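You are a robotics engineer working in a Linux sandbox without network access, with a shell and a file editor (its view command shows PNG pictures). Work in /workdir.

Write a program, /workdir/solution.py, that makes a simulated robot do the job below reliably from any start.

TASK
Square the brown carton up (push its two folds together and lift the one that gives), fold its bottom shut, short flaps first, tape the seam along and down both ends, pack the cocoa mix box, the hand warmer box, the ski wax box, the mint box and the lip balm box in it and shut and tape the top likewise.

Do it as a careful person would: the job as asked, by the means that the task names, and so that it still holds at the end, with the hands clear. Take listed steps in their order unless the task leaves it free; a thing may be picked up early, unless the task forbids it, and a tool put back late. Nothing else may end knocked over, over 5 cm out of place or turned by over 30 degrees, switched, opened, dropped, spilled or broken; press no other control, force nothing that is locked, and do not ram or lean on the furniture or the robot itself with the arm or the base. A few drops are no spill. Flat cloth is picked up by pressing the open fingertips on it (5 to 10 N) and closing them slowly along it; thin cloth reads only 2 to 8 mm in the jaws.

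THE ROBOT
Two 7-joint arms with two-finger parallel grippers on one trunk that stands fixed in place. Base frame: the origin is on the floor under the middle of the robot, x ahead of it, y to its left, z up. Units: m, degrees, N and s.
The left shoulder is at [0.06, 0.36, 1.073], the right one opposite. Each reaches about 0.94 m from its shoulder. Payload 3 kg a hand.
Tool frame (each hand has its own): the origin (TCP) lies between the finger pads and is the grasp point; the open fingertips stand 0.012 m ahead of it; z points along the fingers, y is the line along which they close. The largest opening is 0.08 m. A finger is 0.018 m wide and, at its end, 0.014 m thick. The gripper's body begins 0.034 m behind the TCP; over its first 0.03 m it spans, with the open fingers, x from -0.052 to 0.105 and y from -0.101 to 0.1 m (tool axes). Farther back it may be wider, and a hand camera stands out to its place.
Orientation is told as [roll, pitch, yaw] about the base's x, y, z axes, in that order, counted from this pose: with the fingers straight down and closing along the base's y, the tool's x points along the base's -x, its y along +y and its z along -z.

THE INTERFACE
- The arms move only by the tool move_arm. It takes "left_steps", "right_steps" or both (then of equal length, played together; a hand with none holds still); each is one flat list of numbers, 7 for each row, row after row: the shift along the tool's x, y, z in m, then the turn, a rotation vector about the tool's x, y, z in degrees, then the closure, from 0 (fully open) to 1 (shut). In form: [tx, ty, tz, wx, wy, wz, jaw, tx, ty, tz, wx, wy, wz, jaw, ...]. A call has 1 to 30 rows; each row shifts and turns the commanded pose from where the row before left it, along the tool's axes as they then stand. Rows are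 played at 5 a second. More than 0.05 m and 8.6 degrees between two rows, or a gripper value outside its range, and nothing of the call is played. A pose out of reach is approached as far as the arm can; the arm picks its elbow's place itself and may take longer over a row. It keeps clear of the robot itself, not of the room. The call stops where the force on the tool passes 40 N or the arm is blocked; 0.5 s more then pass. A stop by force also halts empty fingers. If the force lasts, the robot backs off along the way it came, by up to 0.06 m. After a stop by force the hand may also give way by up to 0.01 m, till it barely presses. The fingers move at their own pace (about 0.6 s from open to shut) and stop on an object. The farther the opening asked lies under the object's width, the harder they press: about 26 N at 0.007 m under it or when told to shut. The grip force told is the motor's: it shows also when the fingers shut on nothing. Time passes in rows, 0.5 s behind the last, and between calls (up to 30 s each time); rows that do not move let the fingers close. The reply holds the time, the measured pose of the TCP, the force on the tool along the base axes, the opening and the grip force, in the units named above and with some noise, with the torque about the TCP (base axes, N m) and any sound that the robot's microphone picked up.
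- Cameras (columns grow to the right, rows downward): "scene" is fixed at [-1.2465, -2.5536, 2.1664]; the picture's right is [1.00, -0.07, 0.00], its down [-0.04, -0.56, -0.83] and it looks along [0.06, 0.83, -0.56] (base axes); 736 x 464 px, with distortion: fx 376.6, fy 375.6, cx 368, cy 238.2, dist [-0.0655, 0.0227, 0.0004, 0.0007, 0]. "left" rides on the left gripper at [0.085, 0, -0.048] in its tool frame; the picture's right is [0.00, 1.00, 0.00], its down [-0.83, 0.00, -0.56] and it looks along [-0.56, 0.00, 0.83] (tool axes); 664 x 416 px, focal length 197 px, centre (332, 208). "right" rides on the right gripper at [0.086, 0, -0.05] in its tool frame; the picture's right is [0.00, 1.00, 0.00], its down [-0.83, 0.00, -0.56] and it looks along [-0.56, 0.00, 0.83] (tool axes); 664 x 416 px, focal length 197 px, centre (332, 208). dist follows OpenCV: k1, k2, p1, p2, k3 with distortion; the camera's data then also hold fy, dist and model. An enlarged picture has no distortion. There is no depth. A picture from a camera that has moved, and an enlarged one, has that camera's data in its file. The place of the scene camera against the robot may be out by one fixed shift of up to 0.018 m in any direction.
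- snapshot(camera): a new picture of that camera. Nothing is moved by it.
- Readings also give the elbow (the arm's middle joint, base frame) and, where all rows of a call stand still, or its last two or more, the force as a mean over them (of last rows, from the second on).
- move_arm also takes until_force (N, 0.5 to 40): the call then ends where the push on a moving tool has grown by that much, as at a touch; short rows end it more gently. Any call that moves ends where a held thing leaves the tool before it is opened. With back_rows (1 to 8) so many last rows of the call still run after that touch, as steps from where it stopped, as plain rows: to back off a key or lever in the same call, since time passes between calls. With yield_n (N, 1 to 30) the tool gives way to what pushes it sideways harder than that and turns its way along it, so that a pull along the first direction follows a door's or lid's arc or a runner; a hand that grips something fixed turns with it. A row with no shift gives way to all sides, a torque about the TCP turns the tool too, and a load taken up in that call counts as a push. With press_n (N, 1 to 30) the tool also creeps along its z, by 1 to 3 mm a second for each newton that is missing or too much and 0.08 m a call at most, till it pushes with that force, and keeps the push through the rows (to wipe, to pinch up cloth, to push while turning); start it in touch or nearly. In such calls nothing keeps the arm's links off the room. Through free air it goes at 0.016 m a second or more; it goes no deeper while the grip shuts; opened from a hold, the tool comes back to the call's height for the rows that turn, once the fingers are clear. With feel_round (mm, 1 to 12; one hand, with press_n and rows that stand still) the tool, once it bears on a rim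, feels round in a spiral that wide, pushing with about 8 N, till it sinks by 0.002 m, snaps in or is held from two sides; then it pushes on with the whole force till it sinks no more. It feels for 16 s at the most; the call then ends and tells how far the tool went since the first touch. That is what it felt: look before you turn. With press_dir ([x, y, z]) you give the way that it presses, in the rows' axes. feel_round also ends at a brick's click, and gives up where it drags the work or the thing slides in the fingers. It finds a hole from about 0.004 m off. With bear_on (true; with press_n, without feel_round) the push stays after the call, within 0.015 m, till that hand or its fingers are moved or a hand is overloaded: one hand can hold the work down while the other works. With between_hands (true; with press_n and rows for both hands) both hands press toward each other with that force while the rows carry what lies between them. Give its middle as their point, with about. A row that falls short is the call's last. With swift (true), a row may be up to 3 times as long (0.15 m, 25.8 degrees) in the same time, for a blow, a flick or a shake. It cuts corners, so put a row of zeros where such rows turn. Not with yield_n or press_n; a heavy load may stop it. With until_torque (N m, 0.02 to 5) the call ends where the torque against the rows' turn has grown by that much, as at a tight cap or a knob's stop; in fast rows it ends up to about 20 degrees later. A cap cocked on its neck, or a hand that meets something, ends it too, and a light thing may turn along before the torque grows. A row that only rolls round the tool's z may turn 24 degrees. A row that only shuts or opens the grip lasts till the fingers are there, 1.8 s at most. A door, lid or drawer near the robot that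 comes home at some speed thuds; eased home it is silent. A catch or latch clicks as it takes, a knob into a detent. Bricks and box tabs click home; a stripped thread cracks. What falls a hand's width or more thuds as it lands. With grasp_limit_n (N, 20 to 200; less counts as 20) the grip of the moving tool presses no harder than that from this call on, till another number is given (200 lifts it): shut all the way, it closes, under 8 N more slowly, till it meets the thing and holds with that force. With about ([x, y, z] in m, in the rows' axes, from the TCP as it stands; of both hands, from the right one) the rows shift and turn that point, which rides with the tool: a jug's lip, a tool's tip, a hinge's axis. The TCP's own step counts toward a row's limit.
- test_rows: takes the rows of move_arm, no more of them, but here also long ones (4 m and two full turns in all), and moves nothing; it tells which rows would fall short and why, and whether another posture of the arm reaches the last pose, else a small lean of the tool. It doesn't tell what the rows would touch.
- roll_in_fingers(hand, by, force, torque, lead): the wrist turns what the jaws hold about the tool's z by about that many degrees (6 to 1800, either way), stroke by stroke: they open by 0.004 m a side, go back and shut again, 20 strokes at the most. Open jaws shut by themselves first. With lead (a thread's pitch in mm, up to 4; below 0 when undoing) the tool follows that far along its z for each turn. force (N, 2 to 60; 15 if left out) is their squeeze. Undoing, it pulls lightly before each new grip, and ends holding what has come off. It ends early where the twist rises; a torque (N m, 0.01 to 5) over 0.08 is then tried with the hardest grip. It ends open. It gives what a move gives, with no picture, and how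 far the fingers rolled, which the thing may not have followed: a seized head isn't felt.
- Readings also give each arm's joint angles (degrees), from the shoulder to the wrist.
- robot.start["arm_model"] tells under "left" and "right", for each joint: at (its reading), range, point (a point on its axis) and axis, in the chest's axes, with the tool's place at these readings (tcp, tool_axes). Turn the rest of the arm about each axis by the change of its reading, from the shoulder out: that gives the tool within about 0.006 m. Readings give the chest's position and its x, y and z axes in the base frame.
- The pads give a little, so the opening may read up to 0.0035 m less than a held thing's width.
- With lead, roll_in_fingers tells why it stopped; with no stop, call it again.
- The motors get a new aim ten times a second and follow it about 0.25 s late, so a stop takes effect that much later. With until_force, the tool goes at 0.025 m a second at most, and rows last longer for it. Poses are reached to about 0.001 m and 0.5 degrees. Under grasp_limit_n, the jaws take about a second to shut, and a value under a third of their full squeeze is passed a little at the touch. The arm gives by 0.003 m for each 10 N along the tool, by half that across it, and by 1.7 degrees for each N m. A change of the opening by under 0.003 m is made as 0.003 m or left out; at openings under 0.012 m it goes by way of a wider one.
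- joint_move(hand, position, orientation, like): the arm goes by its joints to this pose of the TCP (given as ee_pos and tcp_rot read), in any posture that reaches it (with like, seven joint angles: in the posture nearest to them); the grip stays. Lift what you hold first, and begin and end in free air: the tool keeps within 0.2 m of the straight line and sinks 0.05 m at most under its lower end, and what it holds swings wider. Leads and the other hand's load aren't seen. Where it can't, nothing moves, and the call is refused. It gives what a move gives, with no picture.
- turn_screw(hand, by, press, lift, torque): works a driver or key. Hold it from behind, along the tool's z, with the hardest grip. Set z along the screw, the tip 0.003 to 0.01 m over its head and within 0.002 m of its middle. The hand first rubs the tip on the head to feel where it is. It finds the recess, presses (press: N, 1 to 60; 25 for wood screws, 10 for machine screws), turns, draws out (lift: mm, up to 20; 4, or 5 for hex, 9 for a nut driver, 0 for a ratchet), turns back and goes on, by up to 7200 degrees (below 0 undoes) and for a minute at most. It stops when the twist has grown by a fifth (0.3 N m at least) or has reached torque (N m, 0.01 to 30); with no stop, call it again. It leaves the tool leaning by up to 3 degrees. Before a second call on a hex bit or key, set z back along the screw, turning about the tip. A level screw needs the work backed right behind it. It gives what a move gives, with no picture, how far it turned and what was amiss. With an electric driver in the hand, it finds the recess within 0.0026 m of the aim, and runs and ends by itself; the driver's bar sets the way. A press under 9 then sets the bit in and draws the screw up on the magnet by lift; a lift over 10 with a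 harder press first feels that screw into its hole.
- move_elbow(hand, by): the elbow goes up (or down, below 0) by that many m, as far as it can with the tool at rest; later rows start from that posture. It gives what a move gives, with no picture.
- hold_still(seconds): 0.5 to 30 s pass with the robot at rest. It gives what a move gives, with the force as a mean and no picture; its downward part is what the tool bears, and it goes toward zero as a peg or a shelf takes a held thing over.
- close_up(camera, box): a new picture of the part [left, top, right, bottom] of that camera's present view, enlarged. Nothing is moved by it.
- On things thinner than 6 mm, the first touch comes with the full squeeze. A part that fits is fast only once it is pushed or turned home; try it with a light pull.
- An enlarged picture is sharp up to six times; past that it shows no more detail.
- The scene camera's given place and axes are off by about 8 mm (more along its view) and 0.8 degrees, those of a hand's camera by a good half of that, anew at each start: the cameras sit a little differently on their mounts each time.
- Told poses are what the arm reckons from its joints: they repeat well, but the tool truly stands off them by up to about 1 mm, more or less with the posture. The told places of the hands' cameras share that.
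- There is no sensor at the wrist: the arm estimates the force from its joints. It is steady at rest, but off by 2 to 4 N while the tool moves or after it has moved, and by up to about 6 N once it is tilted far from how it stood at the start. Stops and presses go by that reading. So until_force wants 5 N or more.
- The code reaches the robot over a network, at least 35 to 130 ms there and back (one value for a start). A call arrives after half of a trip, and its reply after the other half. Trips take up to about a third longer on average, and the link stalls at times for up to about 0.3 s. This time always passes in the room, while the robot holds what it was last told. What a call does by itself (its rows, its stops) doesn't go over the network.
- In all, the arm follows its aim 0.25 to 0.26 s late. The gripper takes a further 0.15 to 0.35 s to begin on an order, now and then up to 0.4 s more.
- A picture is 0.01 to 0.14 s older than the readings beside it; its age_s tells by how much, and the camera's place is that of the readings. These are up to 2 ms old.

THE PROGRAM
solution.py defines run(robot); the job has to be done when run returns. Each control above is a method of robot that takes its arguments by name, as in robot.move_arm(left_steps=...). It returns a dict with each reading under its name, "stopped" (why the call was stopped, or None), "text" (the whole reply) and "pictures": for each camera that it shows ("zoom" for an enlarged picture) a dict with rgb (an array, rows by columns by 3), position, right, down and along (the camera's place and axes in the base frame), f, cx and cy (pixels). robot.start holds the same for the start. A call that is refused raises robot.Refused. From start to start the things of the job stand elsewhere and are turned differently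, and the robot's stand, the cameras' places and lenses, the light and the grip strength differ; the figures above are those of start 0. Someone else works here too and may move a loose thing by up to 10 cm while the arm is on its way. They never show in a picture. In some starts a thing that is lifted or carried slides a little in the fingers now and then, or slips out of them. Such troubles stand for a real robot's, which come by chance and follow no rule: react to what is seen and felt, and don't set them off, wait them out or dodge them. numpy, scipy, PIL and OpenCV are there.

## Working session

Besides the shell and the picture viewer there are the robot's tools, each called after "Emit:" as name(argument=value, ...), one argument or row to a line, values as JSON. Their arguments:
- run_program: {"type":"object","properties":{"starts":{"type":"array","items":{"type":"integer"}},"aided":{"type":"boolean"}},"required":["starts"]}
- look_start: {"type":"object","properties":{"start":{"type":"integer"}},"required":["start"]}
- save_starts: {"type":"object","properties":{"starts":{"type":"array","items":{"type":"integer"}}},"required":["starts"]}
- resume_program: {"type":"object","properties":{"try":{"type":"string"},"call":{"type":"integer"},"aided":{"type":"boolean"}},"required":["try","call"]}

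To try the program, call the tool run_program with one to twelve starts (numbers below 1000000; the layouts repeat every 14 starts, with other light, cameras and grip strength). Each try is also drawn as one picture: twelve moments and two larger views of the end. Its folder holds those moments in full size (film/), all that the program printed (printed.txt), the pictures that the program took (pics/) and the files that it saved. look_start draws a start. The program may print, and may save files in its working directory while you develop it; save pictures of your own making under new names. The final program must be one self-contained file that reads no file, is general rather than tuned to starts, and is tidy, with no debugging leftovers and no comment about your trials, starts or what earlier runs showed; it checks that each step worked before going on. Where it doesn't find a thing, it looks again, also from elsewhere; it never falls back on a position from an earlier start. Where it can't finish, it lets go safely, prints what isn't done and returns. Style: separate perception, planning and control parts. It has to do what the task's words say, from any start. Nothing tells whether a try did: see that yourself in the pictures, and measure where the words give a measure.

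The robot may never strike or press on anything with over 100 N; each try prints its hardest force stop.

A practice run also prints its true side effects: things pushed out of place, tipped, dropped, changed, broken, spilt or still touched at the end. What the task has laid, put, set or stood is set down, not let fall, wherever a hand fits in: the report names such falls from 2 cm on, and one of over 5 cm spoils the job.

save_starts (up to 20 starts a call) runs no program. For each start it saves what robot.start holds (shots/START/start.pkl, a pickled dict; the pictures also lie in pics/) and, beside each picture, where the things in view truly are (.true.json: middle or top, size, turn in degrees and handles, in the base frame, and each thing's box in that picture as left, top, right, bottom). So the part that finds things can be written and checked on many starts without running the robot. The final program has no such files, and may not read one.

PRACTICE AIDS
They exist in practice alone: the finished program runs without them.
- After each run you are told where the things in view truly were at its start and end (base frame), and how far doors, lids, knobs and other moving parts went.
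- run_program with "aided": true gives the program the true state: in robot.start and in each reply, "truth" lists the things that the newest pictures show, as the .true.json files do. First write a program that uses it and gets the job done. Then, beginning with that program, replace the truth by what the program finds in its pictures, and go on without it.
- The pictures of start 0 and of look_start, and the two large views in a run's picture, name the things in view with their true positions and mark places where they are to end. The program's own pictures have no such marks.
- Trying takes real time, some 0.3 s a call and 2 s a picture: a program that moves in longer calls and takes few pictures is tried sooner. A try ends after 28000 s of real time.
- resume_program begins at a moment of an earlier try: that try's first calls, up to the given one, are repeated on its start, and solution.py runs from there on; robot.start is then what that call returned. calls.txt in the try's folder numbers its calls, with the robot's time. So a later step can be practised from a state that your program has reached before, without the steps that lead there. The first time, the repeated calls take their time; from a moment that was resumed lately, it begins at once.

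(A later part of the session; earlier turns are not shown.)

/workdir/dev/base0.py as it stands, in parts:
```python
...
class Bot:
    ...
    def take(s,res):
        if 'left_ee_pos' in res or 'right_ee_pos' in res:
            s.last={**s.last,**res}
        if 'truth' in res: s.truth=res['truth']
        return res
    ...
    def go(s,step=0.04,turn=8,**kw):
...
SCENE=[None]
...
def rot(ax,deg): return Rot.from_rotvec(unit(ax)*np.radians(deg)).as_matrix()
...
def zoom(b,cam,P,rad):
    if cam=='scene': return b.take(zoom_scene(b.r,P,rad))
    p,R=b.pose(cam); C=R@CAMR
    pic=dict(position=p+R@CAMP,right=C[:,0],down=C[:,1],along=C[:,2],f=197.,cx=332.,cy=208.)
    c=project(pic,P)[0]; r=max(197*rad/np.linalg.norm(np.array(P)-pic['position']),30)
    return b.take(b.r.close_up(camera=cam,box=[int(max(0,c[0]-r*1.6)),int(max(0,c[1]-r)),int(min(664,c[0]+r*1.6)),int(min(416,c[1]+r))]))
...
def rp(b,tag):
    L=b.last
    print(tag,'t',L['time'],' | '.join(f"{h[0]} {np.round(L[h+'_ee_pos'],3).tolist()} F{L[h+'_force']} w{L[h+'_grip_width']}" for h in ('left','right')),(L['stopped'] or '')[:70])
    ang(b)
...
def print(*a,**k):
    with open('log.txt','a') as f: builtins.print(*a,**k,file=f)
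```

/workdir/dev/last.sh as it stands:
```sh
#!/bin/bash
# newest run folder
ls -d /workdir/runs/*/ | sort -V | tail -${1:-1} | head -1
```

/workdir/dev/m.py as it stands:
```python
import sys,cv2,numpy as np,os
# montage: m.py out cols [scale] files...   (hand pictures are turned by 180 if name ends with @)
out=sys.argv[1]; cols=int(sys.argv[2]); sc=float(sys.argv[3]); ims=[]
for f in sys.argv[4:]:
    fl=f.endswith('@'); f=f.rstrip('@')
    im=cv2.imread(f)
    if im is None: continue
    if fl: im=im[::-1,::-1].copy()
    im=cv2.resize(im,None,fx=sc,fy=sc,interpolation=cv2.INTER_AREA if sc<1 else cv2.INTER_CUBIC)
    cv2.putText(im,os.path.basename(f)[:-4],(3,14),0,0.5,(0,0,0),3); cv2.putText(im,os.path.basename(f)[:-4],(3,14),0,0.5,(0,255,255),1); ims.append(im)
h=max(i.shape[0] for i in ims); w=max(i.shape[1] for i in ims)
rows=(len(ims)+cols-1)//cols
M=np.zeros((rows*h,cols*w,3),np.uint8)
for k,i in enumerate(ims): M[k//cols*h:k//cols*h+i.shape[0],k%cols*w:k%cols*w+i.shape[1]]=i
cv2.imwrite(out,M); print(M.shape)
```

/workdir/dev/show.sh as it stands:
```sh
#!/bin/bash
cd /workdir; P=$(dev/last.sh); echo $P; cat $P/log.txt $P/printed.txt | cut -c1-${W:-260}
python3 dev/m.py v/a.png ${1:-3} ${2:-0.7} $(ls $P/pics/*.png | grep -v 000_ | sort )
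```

```bash
cd /workdir; for d in runs/016*; do echo $d; tail -n +43 $d/log.txt | grep -v "^{'left': \[" | grep -v '^: t' | paste - - | sed 's/w0.06[0-9]*//g' | cut -c1-260; done
```

```text
runs/016_start2
      {'back wall': 106.2, 'left wall': 73.8, 'right wall': 73.8} [([0.74, -0.012, 0.849], -93.0, 74), ([0.692, -0.084, 0.87], -93.0, None)]	beside t 52.0 l [0.745, 0.048, 0.891] F[2.1, 1.4, -2.3]  | r [0.728, -0.195, 0.897] F[-0.5, 0.9, -1.3]  
      {'back wall': 106.2, 'left wall': 73.8, 'right wall': 73.8} [([0.74, -0.012, 0.849], -93.0, 74), ([0.692, -0.084, 0.87], -93.0, None)]	near t 53.9 l [0.743, 0.02, 0.891] F[1.3, 0.4, -1.0]  | r [0.728, -0.168, 0.897] F[-0.3, -0.8, -1.0]  
      {'back wall': 106.8, 'left wall': 73.2, 'right wall': 73.2} [([0.74, -0.011, 0.848], -93.0, 73), ([0.692, -0.082, 0.87], -93.0, None)]	squeezed t 55.6 l [0.745, 0.018, 0.891] F[3.9, 13.4, 0.5]  | r [0.73, -0.167, 0.899] F[-2.2, -11.6, 0.9]  
      {'back wall': 106.6, 'left wall': 73.5, 'right wall': 73.5} [([0.742, -0.011, 0.848], -94.0, 73), ([0.692, -0.081, 0.87], -94.0, None)]	squared t 58.3 l [0.741, -0.027, 0.902] F[3.4, 12.1, -0.3] w0.0596 | r [0.727, -0.212, 0.899] F[-1.9, -10.9, -3.2]  
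      {'back wall': 90.0, 'left wall': 90.0, 'right wall': 90.0} [([0.739, -0.042, 0.853], -101.0, 90), ([0.689, -0.116, 0.854], -101.0, None)]	lifted t 59.8 l [0.741, -0.027, 0.964] F[2.3, 10.7, -2.3] w0.0596 | r [0.727, -0.212, 0.963] F[-1.2, -12.2, -4.1]  
      {'back wall': 88.8, 'left wall': 91.3, 'right wall': 91.3} [([0.738, -0.043, 0.915], 109.0, 90), ([0.689, -0.116, 0.915], 109.0, None)]	turn t 60.8 l [0.744, -0.022, 0.963] F[3.6, 13.0, -4.1] w0.0598 | r [0.727, -0.207, 0.962] F[-0.3, -13.8, -5.1]  
      {'back wall': 88.5, 'left wall': 91.5, 'right wall': 91.5} [([0.733, -0.036, 0.916], 172.0, 91), ([0.683, -0.109, 0.922], 172.0, None)]	turn t 61.7 l [0.746, -0.016, 0.962] F[2.1, 13.8, -1.3] w0.0598 | r [0.726, -0.201, 0.961] F[-1.5, -12.5, -1.5]  
      {'back wall': 88.4, 'left wall': 91.6, 'right wall': 91.6} [([0.728, -0.03, 0.916], 172.0, 91), ([0.678, -0.102, 0.929], 172.0, None)]	turn t 62.7 l [0.745, -0.02, 0.961] F[4.1, 0.8, -1.7]  | r [0.724, -0.189, 0.958] F[-1.5, -1.7, -2.2]  
      {'back wall': 62.2, 'left wall': 117.8, 'right wall': 117.8} [([0.698, -0.02, 0.874], 149.0, 98), ([0.653, -0.096, 0.874], 149.0, None)]	turn t 63.8 l [0.746, -0.014, 0.958] F[3.4, 1.5, -1.0]  | r [0.721, -0.184, 0.955] F[-0.4, -3.3, -3.3]  
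      {'back wall': 61.0, 'left wall': 119.0, 'right wall': 119.0} [([0.732, 0.0, 0.85], 87.0, 105), ([0.683, -0.072, 0.831], 87.0, None)]	turn t 64.7 l [0.747, -0.01, 0.952] F[1.7, 0.4, -2.7]  | r [0.719, -0.179, 0.95] F[-1.4, -2.5, -2.2]  
      {'back wall': 61.0, 'left wall': 119.0, 'right wall': 119.0} [([0.73, 0.003, 0.85], 83.0, 104), ([0.677, -0.066, 0.832], 83.0, None)]	turn t 65.7 l [0.747, -0.005, 0.946] F[0.4, 0.5, -0.9]  | r [0.715, -0.174, 0.945] F[-2.3, -2.8, -3.7]  
      {'back wall': 60.8, 'left wall': 119.2, 'right wall': 119.2} [([0.729, 0.006, 0.85], 80.0, 103), ([0.672, -0.06, 0.833], 80.0, None)]	turn t 66.6 l [0.745, -0.001, 0.941] F[2.6, 0.9, -0.2]  | r [0.711, -0.169, 0.94] F[-2.0, -2.4, -1.6]  
      {'back wall': 61.7, 'left wall': 118.3, 'right wall': 118.3} [([0.728, 0.009, 0.851], 77.0, 103), ([0.668, -0.054, 0.834], 77.0, None)]	turn t 67.5 l [0.743, 0.004, 0.935] F[3.2, 0.1, -1.0]  | r [0.705, -0.164, 0.933] F[-1.8, -2.4, -3.4]  
      {'back wall': 61.5, 'left wall': 118.5, 'right wall': 118.5} [([0.728, 0.012, 0.851], 74.0, 102), ([0.664, -0.048, 0.834], 74.0, None)]	turn t 68.5 l [0.74, 0.008, 0.928] F[3.5, 0.3, -2.7]  | r [0.699, -0.158, 0.926] F[-1.1, -1.5, -0.7]  
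      {'back wall': 61.3, 'left wall': 118.7, 'right wall': 118.7} [([0.728, 0.014, 0.851], 71.0, 102), ([0.66, -0.042, 0.835], 71.0, None)]	turn t 69.4 l [0.738, 0.014, 0.923] F[8.4, 2.7, 1.8]  | r [0.69, -0.154, 0.92] F[-1.9, -3.7, -2.2]  
      {'back wall': 64.6, 'left wall': 115.4, 'right wall': 115.5} [([0.728, 0.018, 0.851], 68.0, 101), ([0.658, -0.035, 0.836], 68.0, None)]	turned t 69.4 l [0.738, 0.014, 0.923] F[8.4, 2.7, 1.8]  | r [0.69, -0.154, 0.92] F[-1.9, -3.7, -2.2]  
      {'back wall': 64.6, 'left wall': 115.4, 'right wall': 115.5} [([0.728, 0.018, 0.851], 68.0, 101), ([0.658, -0.035, 0.836], 68.0, None)]	lowered t 71.4 l [0.742, 0.019, 0.877] F[13.0, 8.2, 11.1] w0.0596 | r [0.691, -0.16, 0.869] F[-5.2, -13.6, 3.7]  
      {'back wall': 77.6, 'left wall': 102.5, 'right wall': 102.5} [([0.727, 0.016, 0.851], 68.0, 102), ([0.657, -0.036, 0.835], 68.0, None)]	released t 73.6 l [0.744, 0.044, 0.867] F[1.7, 0.3, -0.6]  | r [0.682, -0.184, 0.866] F[-0.5, -0.9, -2.3]  
      {'back wall': 85.6, 'left wall': 94.4, 'right wall': 94.4} [([0.732, 0.03, 0.853], 67.0, 94), ([0.661, -0.023, 0.847], 67.0, None)]	end t 74.6 l [0.758, 0.096, 0.917] F[2.3, -1.4, -4.8]  | r [0.669, -0.237, 0.915] F[0.1, -0.2, -3.0]  
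      {'back wall': 86.3, 'left wall': 93.7, 'right wall': 93.7} [([0.733, 0.032, 0.853], 67.0, 94), ([0.662, -0.021, 0.848], 67.0, None)]	
runs/016_start3
      {'back wall': 106.7, 'left wall': 73.3, 'right wall': 73.3} [([0.681, 0.056, 0.848], -81.0, 73), ([0.649, -0.024, 0.87], -81.0, None)]	beside t 52.0 l [0.674, 0.114, 0.889] F[-3.2, 0.6, 3.6]  | r [0.71, -0.126, 0.898] F[0.1, 1.2, 1.2]  
      {'back wall': 106.7, 'left wall': 73.3, 'right wall': 73.3} [([0.681, 0.056, 0.848], -81.0, 73), ([0.649, -0.024, 0.87], -81.0, None)]	near t 53.8 l [0.678, 0.087, 0.888] F[-2.4, 2.9, 4.3]  | r [0.706, -0.1, 0.898] F[1.2, -1.6, 1.4]  
      {'back wall': 106.7, 'left wall': 73.3, 'right wall': 73.3} [([0.681, 0.056, 0.848], -81.0, 73), ([0.649, -0.024, 0.87], -81.0, None)]	squeezed t 55.6 l [0.68, 0.085, 0.888] F[-6.7, 16.4, 7.0]  | r [0.707, -0.098, 0.9] F[3.1, -10.2, 4.6]  
      {'back wall': 106.8, 'left wall': 73.2, 'right wall': 73.2} [([0.683, 0.056, 0.848], -81.0, 73), ([0.65, -0.024, 0.87], -81.0, None)]	squared t 58.3 l [0.687, 0.04, 0.899] F[-5.5, 14.6, 3.9] w0.0593 | r [0.714, -0.144, 0.9] F[2.4, -9.7, 0.0]  
      {'back wall': 89.7, 'left wall': 90.3, 'right wall': 90.3} [([0.688, 0.024, 0.853], -83.0, 90), ([0.656, -0.059, 0.854], -83.0, None)]	lifted t 59.9 l [0.688, 0.039, 0.963] F[-3.4, 13.8, -1.2] w0.0593 | r [0.713, -0.145, 0.965] F[3.5, -10.8, -2.2]  
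      {'back wall': 89.7, 'left wall': 90.3, 'right wall': 90.3} [([0.689, 0.022, 0.917], -102.0, 90), ([0.656, -0.06, 0.918], -102.0, None)]	turn t 60.9 l [0.696, 0.04, 0.962] F[-5.5, 14.1, -1.3] w0.0595 | r [0.713, -0.145, 0.965] F[1.5, -10.9, 0.7]  
      {'back wall': 90.0, 'left wall': 90.0, 'right wall': 90.0} [([0.689, 0.022, 0.918], -171.0, 90), ([0.653, -0.058, 0.925], -171.0, None)]	turn t 61.8 l [0.704, 0.04, 0.961] F[-3.0, 12.6, -1.0] w0.0595 | r [0.714, -0.146, 0.962] F[1.2, -11.9, -0.6]  
      {'back wall': 90.3, 'left wall': 89.7, 'right wall': 89.7} [([0.689, 0.022, 0.918], -175.0, 90), ([0.652, -0.057, 0.932], -175.0, None)]	turn t 62.8 l [0.709, 0.033, 0.959] F[-3.5, 4.6, 2.3]  | r [0.712, -0.141, 0.961] F[1.6, -1.6, 0.4]  
      {'back wall': 66.4, 'left wall': 113.6, 'right t': 1.1} [([0.643, 0.02, 0.855], 60.0, 94), ([0.603, -0.059, 0.847], 60.0, None)]	turn t 63.8 l [0.716, 0.03, 0.955] F[-4.0, 2.3, 1.2]  | r [0.712, -0.142, 0.957] F[2.2, -0.9, 1.1]  
      {'back wall': 64.4, 'left wall': 115.6, 'right t': 1.0} [([0.644, 0.021, 0.852], 91.0, 94), ([0.601, -0.056, 0.847], 91.0, None)]	turn t 64.8 l [0.722, 0.029, 0.95] F[-1.7, 3.8, 0.9]  | r [0.711, -0.143, 0.952] F[1.6, -3.2, -0.4]  
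      {'back wall': 64.8, 'left wall': 115.2, 'right t': 1.0} [([0.644, 0.023, 0.852], 88.0, 94), ([0.596, -0.051, 0.847], 88.0, None)]	turn t 65.8 l [0.726, 0.025, 0.945] F[-2.0, 4.3, 2.6]  | r [0.709, -0.146, 0.947] F[0.4, -1.6, -0.8]  
      {'back wall': 64.3, 'left wall': 115.7, 'right t': 1.0} [([0.644, 0.025, 0.852], 85.0, 95), ([0.592, -0.048, 0.846], 85.0, None)]	turn t 66.9 l [0.731, 0.022, 0.939] F[0.0, 3.0, 0.1]  | r [0.706, -0.148, 0.941] F[-0.3, -2.4, -0.5]  
      {'back wall': 64.5, 'front t': 0.4, 'left wall': 115.5, 'right t': 1.0} [([0.644, 0.026, 0.852], 82.0, 95), ([0.589, -0.043, 0.846], 82.0, None)]	turn t 68.1 l [0.734, 0.019, 0.933] F[-0.7, 3.0, -1.6]  | r [0.702, -0.15, 0.934] F[1.6, 0.0, 1.7]  
      {'back wall': 64.8, 'front t': 0.7, 'left wall': 115.3, 'right t': 1.0, 'right wall': 115.3} [([0.643, 0.028, 0.852], 79.0, 95), ([0.585, -0.038, 0.846], 79.0, None)]	turn t 69.1 l [0.736, 0.016, 0.927] F[-1.9, 1.7, 0.3]  | r [0.697, -0.152, 0.928] F[0.3
      {'back wall': 65.3, 'front t': 0.9, 'left wall': 114.7, 'right t': 1.0, 'right wall': 114.7} [([0.643, 0.029, 0.852], 76.0, 95), ([0.581, -0.034, 0.846], 76.0, None)]	turn t 70.1 l [0.736, 0.012, 0.92] F[-0.3, 2.7, 3.5]  | r [0.691, -0.154, 0.921] F[-1.0
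      {'back t': 0.6, 'back wall': 65.2, 'front t': 2.1, 'left wall': 114.8, 'right t': 1.0, 'right wall': 114.8} [([0.646, 0.03, 0.853], 78.0, 95), ([0.581, -0.031, 0.846], 78.0, None)]	turned t 70.1 l [0.736, 0.012, 0.92] F[-0.3, 2.7, 3.5]  | r [0.691, -0.15
      {'back t': 0.6, 'back wall': 65.2, 'front t': 2.1, 'left wall': 114.8, 'right t': 1.0, 'right wall': 114.8} [([0.646, 0.03, 0.853], 78.0, 95), ([0.581, -0.031, 0.846], 78.0, None)]	lowered t 72.2 l [0.737, 0.016, 0.872] F[4.7, 9.3, 9.7]  | r [0.69, -0.15
      {'back t': 4.6, 'back wall': 81.4, 'front t': 6.9, 'left wall': 98.6, 'right t': 1.3, 'right wall': 98.6} [([0.643, 0.034, 0.853], 80.0, 99), ([0.58, -0.028, 0.842], 80.0, None)]	released t 74.6 l [0.744, 0.042, 0.866] F[-0.9, 0.4, -0.8]  | r [0.683, -0.
      {'back t': 1.5, 'back wall': 86.3, 'front t': 1.5, 'left wall': 93.7, 'right t': 1.2, 'right wall': 93.7} [([0.645, 0.044, 0.853], 73.0, 94), ([0.581, -0.017, 0.848], 73.0, None)]	end t 75.7 l [0.758, 0.095, 0.916] F[-1.4, 0.3, -0.8]  | r [0.667, -0.237,
      {'back t': 1.5, 'back wall': 86.3, 'front t': 1.5, 'left wall': 93.7, 'right t': 1.2} [([0.646, 0.044, 0.853], 73.0, 94), ([0.581, -0.017, 0.848], 73.0, None)]	
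runs/016_start5
      {'back wall': 106.9, 'left wall': 73.1, 'right wall': 73.1} [([0.724, -0.055, 0.848], -89.0, 73), ([0.681, -0.129, 0.871], -89.0, None)]	beside t 51.3 l [0.725, 0.005, 0.89] F[-3.6, 0.1, -0.9]  | r [0.727, -0.238, 0.898] F[2.1, -1.5, -0.7]  
      {'back wall': 106.9, 'left wall': 73.1, 'right wall': 73.1} [([0.724, -0.055, 0.848], -89.0, 73), ([0.681, -0.129, 0.871], -89.0, None)]	near t 53.0 l [0.725, -0.022, 0.89] F[-3.5, 2.3, -1.5]  | r [0.727, -0.212, 0.898] F[1.6, -2.5, -1.3]  
      {'back wall': 106.9, 'left wall': 73.1, 'right wall': 73.1} [([0.724, -0.055, 0.848], -89.0, 73), ([0.681, -0.129, 0.871], -89.0, None)]	squeezed t 54.8 l [0.726, -0.025, 0.89] F[-6.7, 14.0, 1.3]  | r [0.727, -0.209, 0.9] F[1.7, -14.0, 1.9]  
      {'back wall': 107.1, 'left wall': 73.0, 'right wall': 73.0} [([0.725, -0.055, 0.848], -89.0, 73), ([0.681, -0.129, 0.871], -89.0, None)]	squared t 57.4 l [0.728, -0.071, 0.901] F[-3.2, 12.1, 2.6] w0.0597 | r [0.728, -0.256, 0.901] F[2.7, -13.9, -1.4]  
      {'back wall': 89.8, 'left wall': 90.2, 'right wall': 90.2} [([0.726, -0.087, 0.853], -92.0, 90), ([0.683, -0.165, 0.854], -92.0, None)]	lifted t 58.9 l [0.729, -0.071, 0.962] F[-4.0, 11.6, -2.1] w0.0597 | r [0.728, -0.256, 0.964] F[1.3, -14.0, -1.0]  
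      {'back wall': 89.4, 'left wall': 90.6, 'right wall': 90.6} [([0.727, -0.088, 0.915], -99.0, 90), ([0.683, -0.164, 0.916], -99.0, None)]	turn t 59.9 l [0.733, -0.061, 0.964] F[-3.9, 10.5, -1.8] w0.0597 | r [0.727, -0.246, 0.964] F[0.8, -13.1, -0.8]  
      {'back wall': 89.8, 'left wall': 90.2, 'right wall': 90.2} [([0.723, -0.077, 0.917], -179.0, 90), ([0.678, -0.153, 0.924], -179.0, None)]	turn t 60.8 l [0.736, -0.051, 0.961] F[-3.5, 10.9, -1.0] w0.0597 | r [0.726, -0.236, 0.962] F[0.7, -14.1, -0.9]  
      {'back wall': 89.6, 'left wall': 90.4, 'right wall': 90.4} [([0.719, -0.066, 0.917], 177.0, 90), ([0.673, -0.141, 0.93], 177.0, None)]	turn t 61.7 l [0.738, -0.047, 0.96] F[-4.0, 4.1, -1.6]  | r [0.723, -0.22, 0.96] F[1.3, -5.4, -1.1]  
      {'back wall': 64.7, 'front t': 0.5, 'left wall': 115.3, 'right t': 3.2} [([0.66, -0.051, 0.877], 154.0, 98), ([0.618, -0.13, 0.878], 154.0, None)]	turn t 62.7 l [0.739, -0.038, 0.955] F[-3.2, 2.0, -0.3]  | r [0.722, -0.21, 0.956] F[1.1, -5.2, -1.1]  
      {'back t': 3.5, 'back wall': 68.5, 'front t': 2.6, 'left wall': 111.5, 'right t': 0.9, 'right wall': 111.5} [([0.618, -0.027, 0.861], 51.0, 100), ([0.567, -0.098, 0.843], 51.0, None)]	turn t 63.6 l [0.742, -0.03, 0.952] F[-2.0, 2.2, 0.9]  | r [0.72, -0.2
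      {'back t': 3.5, 'back wall': 69.5, 'front t': 2.8, 'left wall': 110.5, 'right t': 0.9, 'right wall': 110.5} [([0.621, -0.015, 0.863], 45.0, 99), ([0.568, -0.084, 0.845], 45.0, None)]	turn t 64.6 l [0.742, -0.021, 0.946] F[-3.7, 1.5, 1.8]  | r [0.715, -0.
      {'back t': 3.7, 'back wall': 70.6, 'front t': 2.9, 'left wall': 109.4, 'right t': 0.9, 'right wall': 109.4} [([0.622, -0.005, 0.864], 34.0, 97), ([0.567, -0.072, 0.849], 34.0, None)]	turn t 65.5 l [0.743, -0.012, 0.94] F[-2.5, 0.7, 1.3]  | r [0.711, -0.1
      {'back t': 4.1, 'back wall': 70.7, 'front t': 3.1, 'left wall': 109.3, 'right t': 0.9, 'right wall': 109.3} [([0.625, 0.009, 0.864], 35.0, 98), ([0.567, -0.056, 0.848], 35.0, None)]	turn t 66.5 l [0.742, -0.004, 0.933] F[-1.6, 0.5, 1.0]  | r [0.706, -0.1
      {'back t': 4.1, 'back wall': 70.8, 'front t': 3.3, 'left wall': 109.2, 'right t': 0.9, 'right wall': 109.2} [([0.628, 0.019, 0.862], 30.0, 96), ([0.566, -0.044, 0.849], 30.0, None)]	turn t 67.6 l [0.739, 0.005, 0.926] F[-1.8, 1.1, 0.6]  | r [0.699, -0.16
      {'back t': 4.1, 'back wall': 70.8, 'front t': 3.3, 'left wall': 109.2, 'right t': 0.9, 'right wall': 109.2} [([0.63, 0.03, 0.861], 31.0, 96), ([0.566, -0.03, 0.848], 31.0, None)]	turn t 68.6 l [0.737, 0.013, 0.92] F[-1.0, 0.6, 0.4]  | r [0.692, -0.152, 0
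      {'back t': 4.1, 'back wall': 70.6, 'front t': 3.3, 'left wall': 109.4, 'right t': 0.9, 'right wall': 109.4} [([0.631, 0.041, 0.859], 31.0, 96), ([0.565, -0.018, 0.848], 31.0, None)]	turned t 68.6 l [0.737, 0.013, 0.92] F[-1.0, 0.6, 0.4]  | r [0.692, -0.1
      {'back t': 4.1, 'back wall': 70.6, 'front t': 3.3, 'left wall': 109.4, 'right t': 0.9, 'right wall': 109.4} [([0.631, 0.041, 0.859], 31.0, 96), ([0.565, -0.018, 0.848], 31.0, None)]	lowered t 70.6 l [0.736, 0.015, 0.869] F[-0.7, 2.0, 5.3]  | r [0.692, -0
      {'back t': 7.0, 'back wall': 78.8, 'front t': 6.9, 'left wall': 101.2, 'right t': 1.0, 'right wall': 101.2} [([0.619, 0.046, 0.852], 74.0, 101), ([0.555, -0.014, 0.837], 74.0, None)]	released t 73.0 l [0.745, 0.044, 0.867] F[-2.3, -1.6, 0.6]  | r [0.683,
      {'back t': 1.4, 'back wall': 86.2, 'front t': 1.4, 'left wall': 93.8, 'right t': 1.0, 'right wall': 93.8} [([0.623, 0.06, 0.853], 73.0, 94), ([0.558, -0.001, 0.848], 73.0, None)]	end t 74.1 l [0.759, 0.096, 0.917] F[-3.0, -0.3, 0.1]  | r [0.669, -0.236, 
      {'back t': 1.4, 'back wall': 86.4, 'front t': 1.4, 'left wall': 93.6, 'right t': 1.0, 'right wall': 93.6} [([0.623, 0.06, 0.853], 73.0, 94), ([0.558, -0.001, 0.849], 73.0, None)]	
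```

```bash
cd /workdir; cut -c1-150 runs/016_start5/calls.txt | sed -n 22,42p; ls runs/016_start5/film
```

```text
22 45.5 s move_arm
23 45.6 s close_up
24 50.1 s move_arm
25 51.3 s move_arm
26 53.0 s move_arm
27 54.8 s move_arm
28 54.8 s close_up
29 57.4 s move_arm
30 58.9 s move_arm
31 59.9 s move_arm
32 60.8 s move_arm
33 61.7 s move_arm
34 62.7 s move_arm
35 63.6 s move_arm
36 64.6 s move_arm
37 65.5 s move_arm
38 66.5 s move_arm
39 67.6 s move_arm
40 68.6 s move_arm
41 68.7 s close_up
42 70.6 s move_arm
00_0s.png
01_7s.png
02_12s.png
03_18s.png
04_30s.png
05_36s.png
06_50s.png
07_57s.png
08_63s.png
09_69s.png
10_74s.png
11_74s.png
```

```bash
cd /workdir; cat dev/base0.py dev/steps.py - > solution.py <<'E'
def run(robot):
    b=Bot(robot); SCENE[0]=robot.snapshot(camera='scene')['pictures']['scene']
    rp(b,'start')
    for k in range(8):
        b.take(robot.hold_still(seconds=0.5)); rp(b,'hold'); zoom(b,'scene',[0.72,-0.15,0.92],0.25)
E
```

```text
(no output)
```

Emit:
resume_program(
  try="016_start5",
  call=30,
  aided=true,
)

```text
start 5: the program ran to its end; ended at 68 s after 17 calls; force stops 0; side effects: parcel is still touched; parcel back is still touched; picture: runs/017_start5/film.png
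truly, at the start (base frame, m): brown carton middle [0.722, -0.046, 0.742], turned -89.0 degrees; cocoa mix box middle [0.803, 0.141, 0.758], turned 126.0 degrees; brown carton inside top [0.678, -0.047, 0.818], turned -89.0 degrees; hand warmer box middle [0.748, 0.326, 0.758], turned 120.0 degrees; ski wax box middle [0.673, 0.176, 0.754], turned -122.0 degrees; mint box middle [0.762, -0.386, 0.752], turned -169.0 degrees; lip balm box middle [0.857, -0.359, 0.751], turned 71.0 degrees; brown carton back bottom flap middle [0.637, -0.198, 0.751], turned to 0.0 degrees (shut 90.0, open 0.0); brown carton back wall middle [0.725, -0.196, 0.751], turned to 178.0 degrees (shut 90.0, open 0.0); brown carton back top flap middle [0.814, -0.194, 0.751], turned to 0.0 degrees (shut 90.0, open 0.0); brown carton front bottom flap middle [0.634, -0.048, 0.742], turned to 0.0 degrees (shut 90.0, open 0.0); brown carton left bottom flap middle [0.637, -0.013, 0.748], turned to 0.0 degrees (shut 90.0, open 0.0); brown carton left wall middle [0.722, -0.011, 0.748], turned to 2.0 degrees (shut 90.0, open 0.0); brown carton left top flap middle [0.807, -0.01, 0.748], turned to 0.0 degrees (shut 90.0, open 0.0); brown carton front top flap middle [0.811, -0.045, 0.742], turned to 0.0 degrees (shut 90.0, open 0.0); red tape gun middle [0.712, -0.542, 0.769], turned 4.0 degrees
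truly, at the end (base frame, m): brown carton middle [0.727, -0.088, 0.915], turned -92.0 degrees; cocoa mix box middle [0.803, 0.141, 0.758], turned 126.0 degrees; hand warmer box middle [0.748, 0.326, 0.758], turned 120.0 degrees; ski wax box middle [0.673, 0.176, 0.754], turned -122.0 degrees; mint box middle [0.762, -0.386, 0.752], turned -169.0 degrees; lip balm box middle [0.857, -0.359, 0.751], turned 71.0 degrees; brown carton back wall middle [0.728, -0.241, 0.918], turned to 89.4 degrees (shut 90.0, open 0.0); brown carton front top flap middle [0.816, -0.087, 0.915], turned to 0.0 degrees (shut 90.0, open 0.0); brown carton back bottom flap middle [0.639, -0.242, 0.918], turned to 0.0 degrees (shut 90.0, open 0.0); brown carton back top flap middle [0.817, -0.241, 0.918], turned to 0.0 degrees (shut 90.0, open 0.0); brown carton front bottom flap middle [0.639, -0.088, 0.915], turned to 0.0 degrees (shut 90.0, open 0.0); brown carton left wall middle [0.728, -0.164, 1.028], turned to 90.6 degrees (shut 90.0, open 0.0); brown carton left top flap middle [0.813, -0.164, 1.028], turned to 0.0 degrees (shut 90.0, open 0.0); brown carton left bottom flap middle [0.643, -0.164, 1.028], turned to 0.0 degrees (shut 90.0, open 0.0); brown carton right wall middle [0.728, -0.165, 0.805], turned to 90.6 degrees (shut 90.0, open 0.0); brown carton right top flap middle [0.813, -0.165, 0.805], turned to 0.0 degrees (shut 90.0, open 0.0)
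truly, parts that move: brown carton back bottom flap turns from 90 (shut) to 0 (open) degrees: 0 at the start, 0 to 0 on the way, 0 at the end; brown carton back wall turns from 90 (shut) to 0 (open) degrees: 178 at the start, 45 to 178 on the way, 89.4 at the end; brown carton back top flap turns from 90 (shut) to 0 (open) degrees: 0 at the start, 0 to 0 on the way, 0 at the end; brown carton front bottom flap turns from 90 (shut) to 0 (open) degrees: 0 at the start, 0 to 0 on the way, 0 at the end; brown carton left bottom flap turns from 90 (shut) to 0 (open) degrees: 0 at the start, 0 to 0 on the way, 0 at the end; brown carton left wall turns from 90 (shut) to 0 (open) degrees: 2 at the start, 2 to 135 on the way, 90.6 at the end; brown carton left top flap turns from 90 (shut) to 0 (open) degrees: 0 at the start, 0 to 0 on the way, 0 at the end; brown carton front top flap turns from 90 (shut) to 0 (open) degrees: 0 at the start, 0 to 0 on the way, 0 at the end
```

```bash
cd /workdir; W=200 dev/show.sh 3 0.7
```

```text
/workdir/runs/017_start5/
start t 58.9 l [0.729, -0.071, 0.962] F[-4.0, 11.6, -2.1] w0.0597 | r [0.728, -0.256, 0.964] F[1.3, -14.0, -1.0] w0.06 
      {'back wall': 89.4, 'left wall': 90.6} [([0.727, -0.088, 0.915], -99.0, 90), ([0.683, -0.164, 0.916], -99.0, None)]
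hold t 60.0 l [0.729, -0.071, 0.963] F[-4.1, 11.5, -1.9] w0.0597 | r [0.728, -0.256, 0.964] F[1.2, -13.8, -0.8] w0.06 
      {'back wall': 89.4, 'left wall': 90.6} [([0.727, -0.088, 0.915], -92.0, 90), ([0.683, -0.164, 0.916], -92.0, None)]
hold t 61.1 l [0.729, -0.071, 0.963] F[-4.1, 11.5, -1.9] w0.0597 | r [0.728, -0.256, 0.964] F[1.2, -13.9, -0.7] w0.06 
      {'back wall': 89.4, 'left wall': 90.6, 'right wall': 90.6} [([0.727, -0.088, 0.915], -92.0, 90), ([0.683, -0.164, 0.916], -92.0, None)]
hold t 62.2 l [0.729, -0.071, 0.963] F[-4.1, 11.5, -2.0] w0.0597 | r [0.728, -0.256, 0.964] F[1.1, -13.9, -1.0] w0.06 
      {'back wall': 89.4, 'left wall': 90.6, 'right wall': 90.6} [([0.727, -0.088, 0.915], -92.0, 90), ([0.683, -0.164, 0.916], -92.0, None)]
hold t 63.3 l [0.729, -0.071, 0.963] F[-4.1, 11.6, -1.9] w0.0597 | r [0.728, -0.256, 0.964] F[1.2, -13.8, -0.8] w0.06 
      {'back wall': 89.4, 'left wall': 90.6, 'right wall': 90.6} [([0.727, -0.088, 0.915], -92.0, 90), ([0.683, -0.164, 0.916], -92.0, None)]
hold t 64.4 l [0.729, -0.071, 0.963] F[-4.1, 11.6, -1.9] w0.0597 | r [0.728, -0.256, 0.964] F[1.1, -13.7, -1.1] w0.06 
      {'back wall': 89.4, 'left wall': 90.6, 'right wall': 90.6} [([0.727, -0.088, 0.915], -92.0, 90), ([0.683, -0.164, 0.916], -92.0, None)]
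hold t 65.5 l [0.729, -0.071, 0.963] F[-4.1, 11.6, -1.9] w0.0597 | r [0.728, -0.256, 0.964] F[1.0, -13.7, -1.0] w0.06 
      {'back wall': 89.4, 'left wall': 90.6, 'right wall': 90.6} [([0.727, -0.088, 0.915], -92.0, 90), ([0.683, -0.164, 0.916], -92.0, None)]
hold t 66.6 l [0.729, -0.071, 0.963] F[-4.1, 11.6, -1.9] w0.0597 | r [0.728, -0.256, 0.964] F[1.1, -13.7, -0.8] w0.06 
      {'back wall': 89.4, 'left wall': 90.6, 'right wall': 90.6} [([0.727, -0.088, 0.915], -92.0, 90), ([0.683, -0.164, 0.916], -92.0, None)]
hold t 67.7 l [0.729, -0.071, 0.963] F[-4.1, 11.6, -1.9] w0.0597 | r [0.728, -0.256, 0.964] F[1.1, -13.8, -1.0] w0.06 
      {'back wall': 89.4, 'left wall': 90.6, 'right wall': 90.6} [([0.727, -0.088, 0.915], -92.0, 90), ([0.683, -0.164, 0.916], -92.0, None)]
(975, 1545, 3)
```

View /workdir/v/a.png

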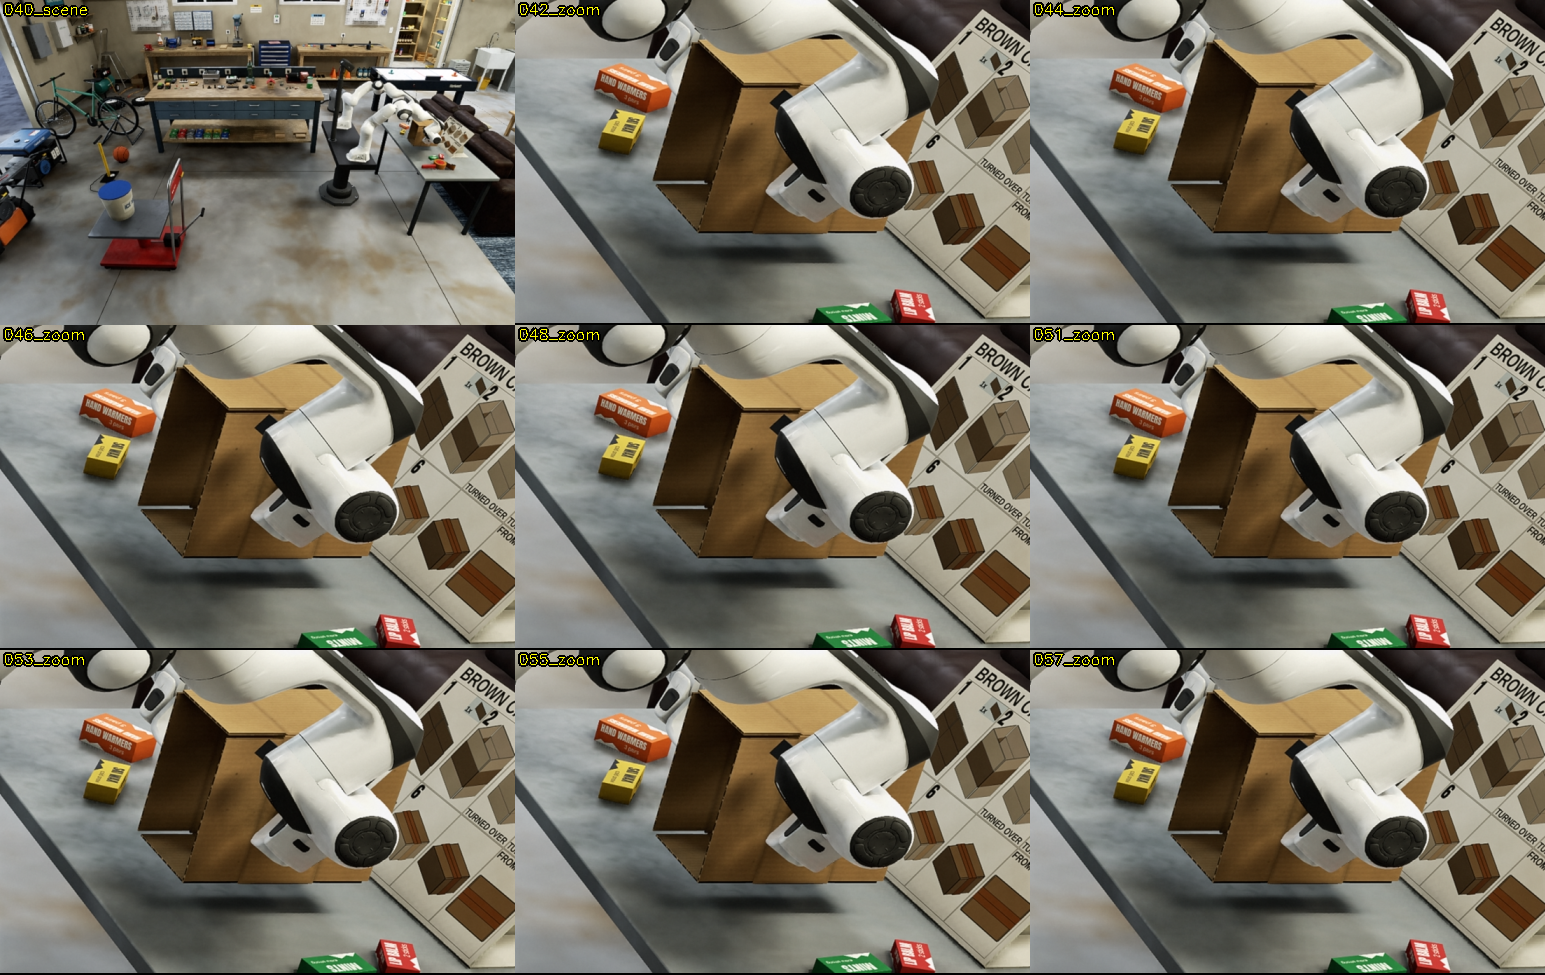

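```bash
cd /workdir; cat dev/base0.py dev/steps.py - > solution.py <<'E'
def run(robot):
    b=Bot(robot); SCENE[0]=robot.snapshot(camera='scene')['pictures']['scene']
    rp(b,'start'); c=np.array([0.728,-0.164,0.917]); P0=dict(b.cmd)
    for a in range(3,46,3):
        Q=rot(Y,a)
        b.go(**{h:(c+Q@(p-c),Q@R) for h,(p,R) in P0.items()}); rp(b,f'{a}'); print([l for l in b.last['text'].split('\n') if not l.startswith(('left_','right_','chest','time'))],b.last['left_joint angles'],b.last['right_joint angles'])
        if a in (15,18,21,24,27,30): zoom(b,'scene',[0.72,-0.15,0.92],0.25)
E
```

```text
(no output)
```

Emit:
resume_program(
  try="016_start5",
  call=30,
  aided=true,
)

```text
start 5: the program ran to its end; ended at 71 s after 22 calls; force stops 0; side effects: parcel back is still touched; parcel back top is still touched; parcel front top is still touched; picture: runs/018_start5/film.png
truly, at the start (base frame, m): brown carton middle [0.722, -0.046, 0.742], turned -89.0 degrees; cocoa mix box middle [0.803, 0.141, 0.758], turned 126.0 degrees; brown carton inside top [0.678, -0.047, 0.818], turned -89.0 degrees; hand warmer box middle [0.748, 0.326, 0.758], turned 120.0 degrees; ski wax box middle [0.673, 0.176, 0.754], turned -122.0 degrees; mint box middle [0.762, -0.386, 0.752], turned -169.0 degrees; lip balm box middle [0.857, -0.359, 0.751], turned 71.0 degrees; brown carton back bottom flap middle [0.637, -0.198, 0.751], turned to 0.0 degrees (shut 90.0, open 0.0); brown carton back wall middle [0.725, -0.196, 0.751], turned to 178.0 degrees (shut 90.0, open 0.0); brown carton back top flap middle [0.814, -0.194, 0.751], turned to 0.0 degrees (shut 90.0, open 0.0); brown carton front bottom flap middle [0.634, -0.048, 0.742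], turned to 0.0 degrees (shut 90.0, open 0.0); brown carton left bottom flap middle [0.637, -0.013, 0.748], turned to 0.0 degrees (shut 90.0, open 0.0); brown carton left wall middle [0.722, -0.011, 0.748], turned to 2.0 degrees (shut 90.0, open 0.0); brown carton left top flap middle [0.807, -0.01, 0.748], turned to 0.0 degrees (shut 90.0, open 0.0); brown carton front top flap middle [0.811, -0.045, 0.742], turned to 0.0 degrees (shut 90.0, open 0.0); red tape gun middle [0.712, -0.542, 0.769], turned 4.0 degrees
truly, at the end (base frame, m): brown carton middle [0.732, -0.095, 0.852], turned -89.0 degrees; hand warmer box middle [0.748, 0.326, 0.758], turned 120.0 degrees; ski wax box middle [0.673, 0.176, 0.754], turned -122.0 degrees; mint box middle [0.762, -0.386, 0.752], turned -169.0 degrees; lip balm box middle [0.857, -0.359, 0.751], turned 71.0 degrees; brown carton back wall middle [0.734, -0.234, 0.918], turned to 64.7 degrees (shut 90.0, open 0.0); brown carton back top flap middle [0.823, -0.233, 0.918], turned to 0.0 degrees (shut 90.0, open 0.0); brown carton left wall middle [0.733, -0.163, 0.997], turned to 115.3 degrees (shut 90.0, open 0.0); brown carton left top flap middle [0.818, -0.162, 0.997], turned to 0.0 degrees (shut 90.0, open 0.0); brown carton front top flap middle [0.821, -0.094, 0.852], turned to 0.3 degrees (shut 90.0, open 0.0); brown carton back bottom flap middle [0.645, -0.235, 0.918], turned to 0.0 degrees (shut 90.0, open 0.0); brown carton left bottom flap middle [0.648, -0.164, 0.997], turned to 0.0 degrees (shut 90.0, open 0.0); brown carton front bottom flap middle [0.643, -0.096, 0.852], turned to 0.0 degrees (shut 90.0, open 0.0); brown carton right wall middle [0.733, -0.166, 0.774], turned to 115.3 degrees (shut 90.0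, open 0.0); brown carton right top flap middle [0.818, -0.164, 0.774], turned to 1.3 degrees (shut 90.0, open 0.0); brown carton right bottom flap middle [0.648, -0.167, 0.773], turned to 0.0 degrees (shut 90.0, open 0.0)
truly, parts that move: brown carton back bottom flap turns from 90 (shut) to 0 (open) degrees: 0 at the start, 0 to 0 on the way, 0 at the end; brown carton back wall turns from 90 (shut) to 0 (open) degrees: 178 at the start, 64.7 to 178 on the way, 64.7 at the end; brown carton back top flap turns from 90 (shut) to 0 (open) degrees: 0 at the start, 0 to 0 on the way, 0 at the end; brown carton front bottom flap turns from 90 (shut) to 0 (open) degrees: 0 at the start, 0 to 0 on the way, 0 at the end; brown carton left bottom flap turns from 90 (shut) to 0 (open) degrees: 0 at the start, 0 to 0 on the way, 0 at the end; brown carton left wall turns from 90 (shut) to 0 (open) degrees: 2 at the start, 2 to 115.3 on the way, 115.3 at the end; brown carton left top flap turns from 90 (shut) to 0 (open) degrees: 0 at the start, 0 to 0 on the way, 0 at the end; brown carton front top flap turns from 90 (shut) to 0 (open) degrees: 0 at the start, 0 to 0.3 on the way, 0.3 at the end
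```

```bash
cd /workdir; W=200 dev/show.sh 3 0.7
```

```text
/workdir/runs/018_start5/
start t 58.9 l [0.729, -0.071, 0.962] F[-4.0, 11.6, -2.1] w0.0597 | r [0.728, -0.256, 0.964] F[1.3, -14.0, -1.0] w0.06 
      {'back wall': 89.4, 'left wall': 90.6} [([0.727, -0.088, 0.915], -99.0, 90)]
3 t 59.7 l [0.731, -0.071, 0.964] F[-4.2, 11.6, 0.1] w0.0597 | r [0.73, -0.257, 0.964] F[0.0, -14.3, -1.8] w0.06 
      {'back wall': 90.0, 'left wall': 90.0} [([0.727, -0.088, 0.917], -172.0, 90)]
["left joints allow a turn about the tool's z of: [280.0, -120.0]", "right joints allow a turn about the tool's z of: [120.0, -200.0]"] [-9.9, 54.9, 51.4, 88.1, 82.9, 23.7, -10.8] [-28.4, 35.9, 26.4, 
6 t 60.5 l [0.733, -0.071, 0.962] F[-5.1, 10.3, -0.4] w0.0597 | r [0.734, -0.257, 0.964] F[0.4, -13.5, 0.0] w0.06 
      {'back wall': 89.0, 'left wall': 91.0} [([0.727, -0.087, 0.915], 179.0, 90)]
["left joints allow a turn about the tool's z of: [290.0, -120.0]", "right joints allow a turn about the tool's z of: [120.0, -260.0]"] [-8.9, 54.5, 49.9, 87.6, 80.5, 24.8, -4.8] [-27.8, 36.3, 25.9, 1
9 t 61.2 l [0.736, -0.071, 0.962] F[-4.1, 13.1, -0.8] w0.0597 | r [0.736, -0.257, 0.964] F[1.4, -14.9, -1.8] w0.06 
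      {'back wall': 89.2, 'left wall': 90.8} [([0.727, -0.088, 0.916], -179.0, 90)]
["left joints allow a turn about the tool's z of: [290.0, -110.0]", "right joints allow a turn about the tool's z of: [120.0, -210.0]"] [-7.8, 54.1, 48.4, 86.8, 78.6, 25.2, 0.7] [-27.2, 36.6, 25.4, 10
12 t 62.0 l [0.738, -0.071, 0.962] F[-3.7, 11.7, -1.6] w0.0597 | r [0.738, -0.256, 0.964] F[2.0, -14.0, -0.8] w0.06 
      {'back wall': 89.1, 'left wall': 90.9} [([0.727, -0.088, 0.916], -179.0, 90)]
["left joints allow a turn about the tool's z of: [290.0, -110.0]", "right joints allow a turn about the tool's z of: [110.0, -270.0]"] [-6.8, 53.7, 47.0, 86.2, 76.6, 26.3, 6.1] [-26.6, 37.1, 24.9, 10
15 t 62.7 l [0.741, -0.071, 0.962] F[-4.6, 11.5, -1.1] w0.0597 | r [0.74, -0.256, 0.963] F[0.9, -13.8, -0.9] w0.06 
      {'back wall': 89.3, 'left wall': 90.8} [([0.727, -0.087, 0.916], -180.0, 90)]
["left joints allow a turn about the tool's z of: [290.0, -100.0]", "right joints allow a turn about the tool's z of: [110.0, -220.0]"] [-5.9, 53.5, 45.5, 85.4, 74.6, 27.8, 11.4] [-25.9, 37.3, 24.4, 1
18 t 63.7 l [0.743, -0.071, 0.961] F[-2.5, 11.8, -0.6] w0.0597 | r [0.743, -0.256, 0.963] F[1.9, -13.9, -1.7] w0.06 
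      {'back wall': 89.0, 'left wall': 91.0, 'right wall': 91.0} [([0.727, -0.087, 0.916], -180.0, 90)]
["left joints allow a turn about the tool's z of: [290.0, -100.0]", "right joints allow a turn about the tool's z of: [100.0, -270.0]"] [-4.8, 53.2, 43.9, 84.6, 72.8, 28.5, 16.5] [-25.3, 37.9, 23.8, 9
21 t 64.5 l [0.744, -0.074, 0.961] F[-3.9, 3.8, 1.2] w0.06 | r [0.745, -0.253, 0.962] F[2.1, -5.7, -1.9] w0.06 
      {'back wall': 72.3, 'left wall': 107.7, 'right t': 3.3, 'right wall': 107.7} [([0.709, -0.088, 0.882], 175.0, 93)]
["left joints allow a turn about the tool's z of: [300.0, -100.0]", "right joints allow a turn about the tool's z of: [100.0, -230.0]"] [-3.7, 53.2, 42.6, 83.5, 71.1, 30.0, 21.3] [-24.7, 38.7, 23.5, 9
24 t 65.3 l [0.744, -0.078, 0.96] F[-3.9, 1.1, -0.3] w0.06 | r [0.746, -0.249, 0.96] F[1.0, -2.4, -0.6] w0.06 
      {'back wall': 64.7, 'left wall': 115.3, 'right t': 1.9, 'right wall': 115.3} [([0.733, -0.098, 0.854], -136.0, 88)]
["left joints allow a turn about the tool's z of: [300.0, -90.0]", "right joints allow a turn about the tool's z of: [100.0, -280.0]"] [-2.4, 53.4, 41.1, 82.3, 69.2, 31.4, 26.4] [-23.9, 39.3, 23.1, 96
27 t 66.1 l [0.747, -0.078, 0.959] F[-3.7, 1.4, -1.0] w0.06 | r [0.748, -0.249, 0.96] F[1.6, -3.1, -0.7] w0.06 
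      {'back wall': 64.8, 'left wall': 115.2, 'right t': 1.7, 'right wall': 115.2} [([0.733, -0.099, 0.854], -126.0, 87)]
["left joints allow a turn about the tool's z of: [300.0, -90.0]", "right joints allow a turn about the tool's z of: [90.0, -280.0]"] [-1.5, 53.4, 39.8, 81.4, 67.9, 32.5, 31.1] [-23.3, 39.6, 22.5, 95.
30 t 66.9 l [0.75, -0.078, 0.958] F[-4.6, 2.4, 0.1] w0.06 | r [0.751, -0.249, 0.959] F[0.4, -5.0, -1.5] w0.06 
      {'back wall': 65.7, 'left wall': 114.3, 'right t': 1.3, 'right wall': 114.3} [([0.732, -0.096, 0.852], -90.0, 89)]
["left joints allow a turn about the tool's z of: [300.0, -80.0]", "right joints allow a turn about the tool's z of: [90.0, -240.0]"] [-0.6, 53.7, 38.3, 80.1, 66.2, 34.3, 36.1] [-22.7, 40.4, 21.9, 93.
33 t 67.7 l [0.751, -0.078, 0.956] F[-3.9, 2.6, -0.6] w0.06 | r [0.753, -0.25, 0.958] F[1.0, -5.1, -1.0] w0.06 
      {'back wall': 65.7, 'left wall': 114.4, 'right t': 1.3, 'right wall': 114.4} [([0.732, -0.096, 0.852], -89.0, 89)]
["left joints allow a turn about the tool's z of: [300.0, -80.0]", "right joints allow a turn about the tool's z of: [90.0, -290.0]"] [0.2, 54.1, 37.0, 78.8, 64.7, 36.0, 40.4] [-22.1, 41.1, 21.4, 92.4
36 t 68.4 l [0.753, -0.078, 0.955] F[-3.7, 0.8, -0.6] w0.06 | r [0.756, -0.249, 0.957] F[1.6, -4.9, -0.8] w0.06 
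      {'back wall': 65.4, 'left wall': 114.6, 'right t': 1.3, 'right wall': 114.6} [([0.732, -0.096, 0.852], -89.0, 89)]
["left joints allow a turn about the tool's z of: [310.0, -70.0]", "right joints allow a turn about the tool's z of: [80.0, -250.0]"] [0.9, 54.3, 36.0, 77.8, 63.6, 37.3, 44.3] [-21.7, 42.1, 21.0, 90.8
39 t 69.2 l [0.756, -0.078, 0.954] F[-3.4, 0.9, 0.3] w0.06 | r [0.757, -0.249, 0.955] F[1.0, -4.3, -0.4] w0.06 
      {'back wall': 65.8, 'left wall': 114.2, 'right t': 1.3, 'right wall': 114.2} [([0.732, -0.095, 0.852], -89.0, 89)]
["left joints allow a turn about the tool's z of: [310.0, -70.0]", "right joints allow a turn about the tool's z of: [80.0, -290.0]"] [1.7, 54.9, 34.6, 76.1, 62.1, 39.4, 49.1] [-21.1, 42.9, 20.4, 89.6
42 t 69.9 l [0.757, -0.078, 0.952] F[-3.6, 1.3, -0.3] w0.06 | r [0.759, -0.249, 0.954] F[2.7, -4.4, 0.1] w0.06 
      {'back wall': 65.3, 'left wall': 114.7, 'right t': 1.3, 'right wall': 114.7} [([0.732, -0.095, 0.852], -89.0, 90)]
["left joints allow a turn about the tool's z of: [310.0, -60.0]", "right joints allow a turn about the tool's z of: [80.0, -290.0]"] [2.3, 55.4, 33.8, 75.0, 61.3, 40.7, 52.8] [-20.6, 43.7, 19.9, 88.0
45 t 70.7 l [0.759, -0.078, 0.949] F[-3.6, 0.9, 0.0] w0.06 | r [0.761, -0.249, 0.951] F[2.1, -3.9, -1.0] w0.06 
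      {'back wall': 64.7, 'left wall': 115.3, 'right t': 1.3, 'right wall': 115.3} [([0.732, -0.095, 0.852], -89.0, 90)]
["left joints allow a turn about the tool's z of: [310.0, -60.0]", "right joints allow a turn about the tool's z of: [70.0, -300.0]"] [2.9, 56.2, 32.8, 73.5, 60.4, 42.3, 56.7] [-20.1, 44.7, 19.4, 86.5
(975, 1545, 3)
```

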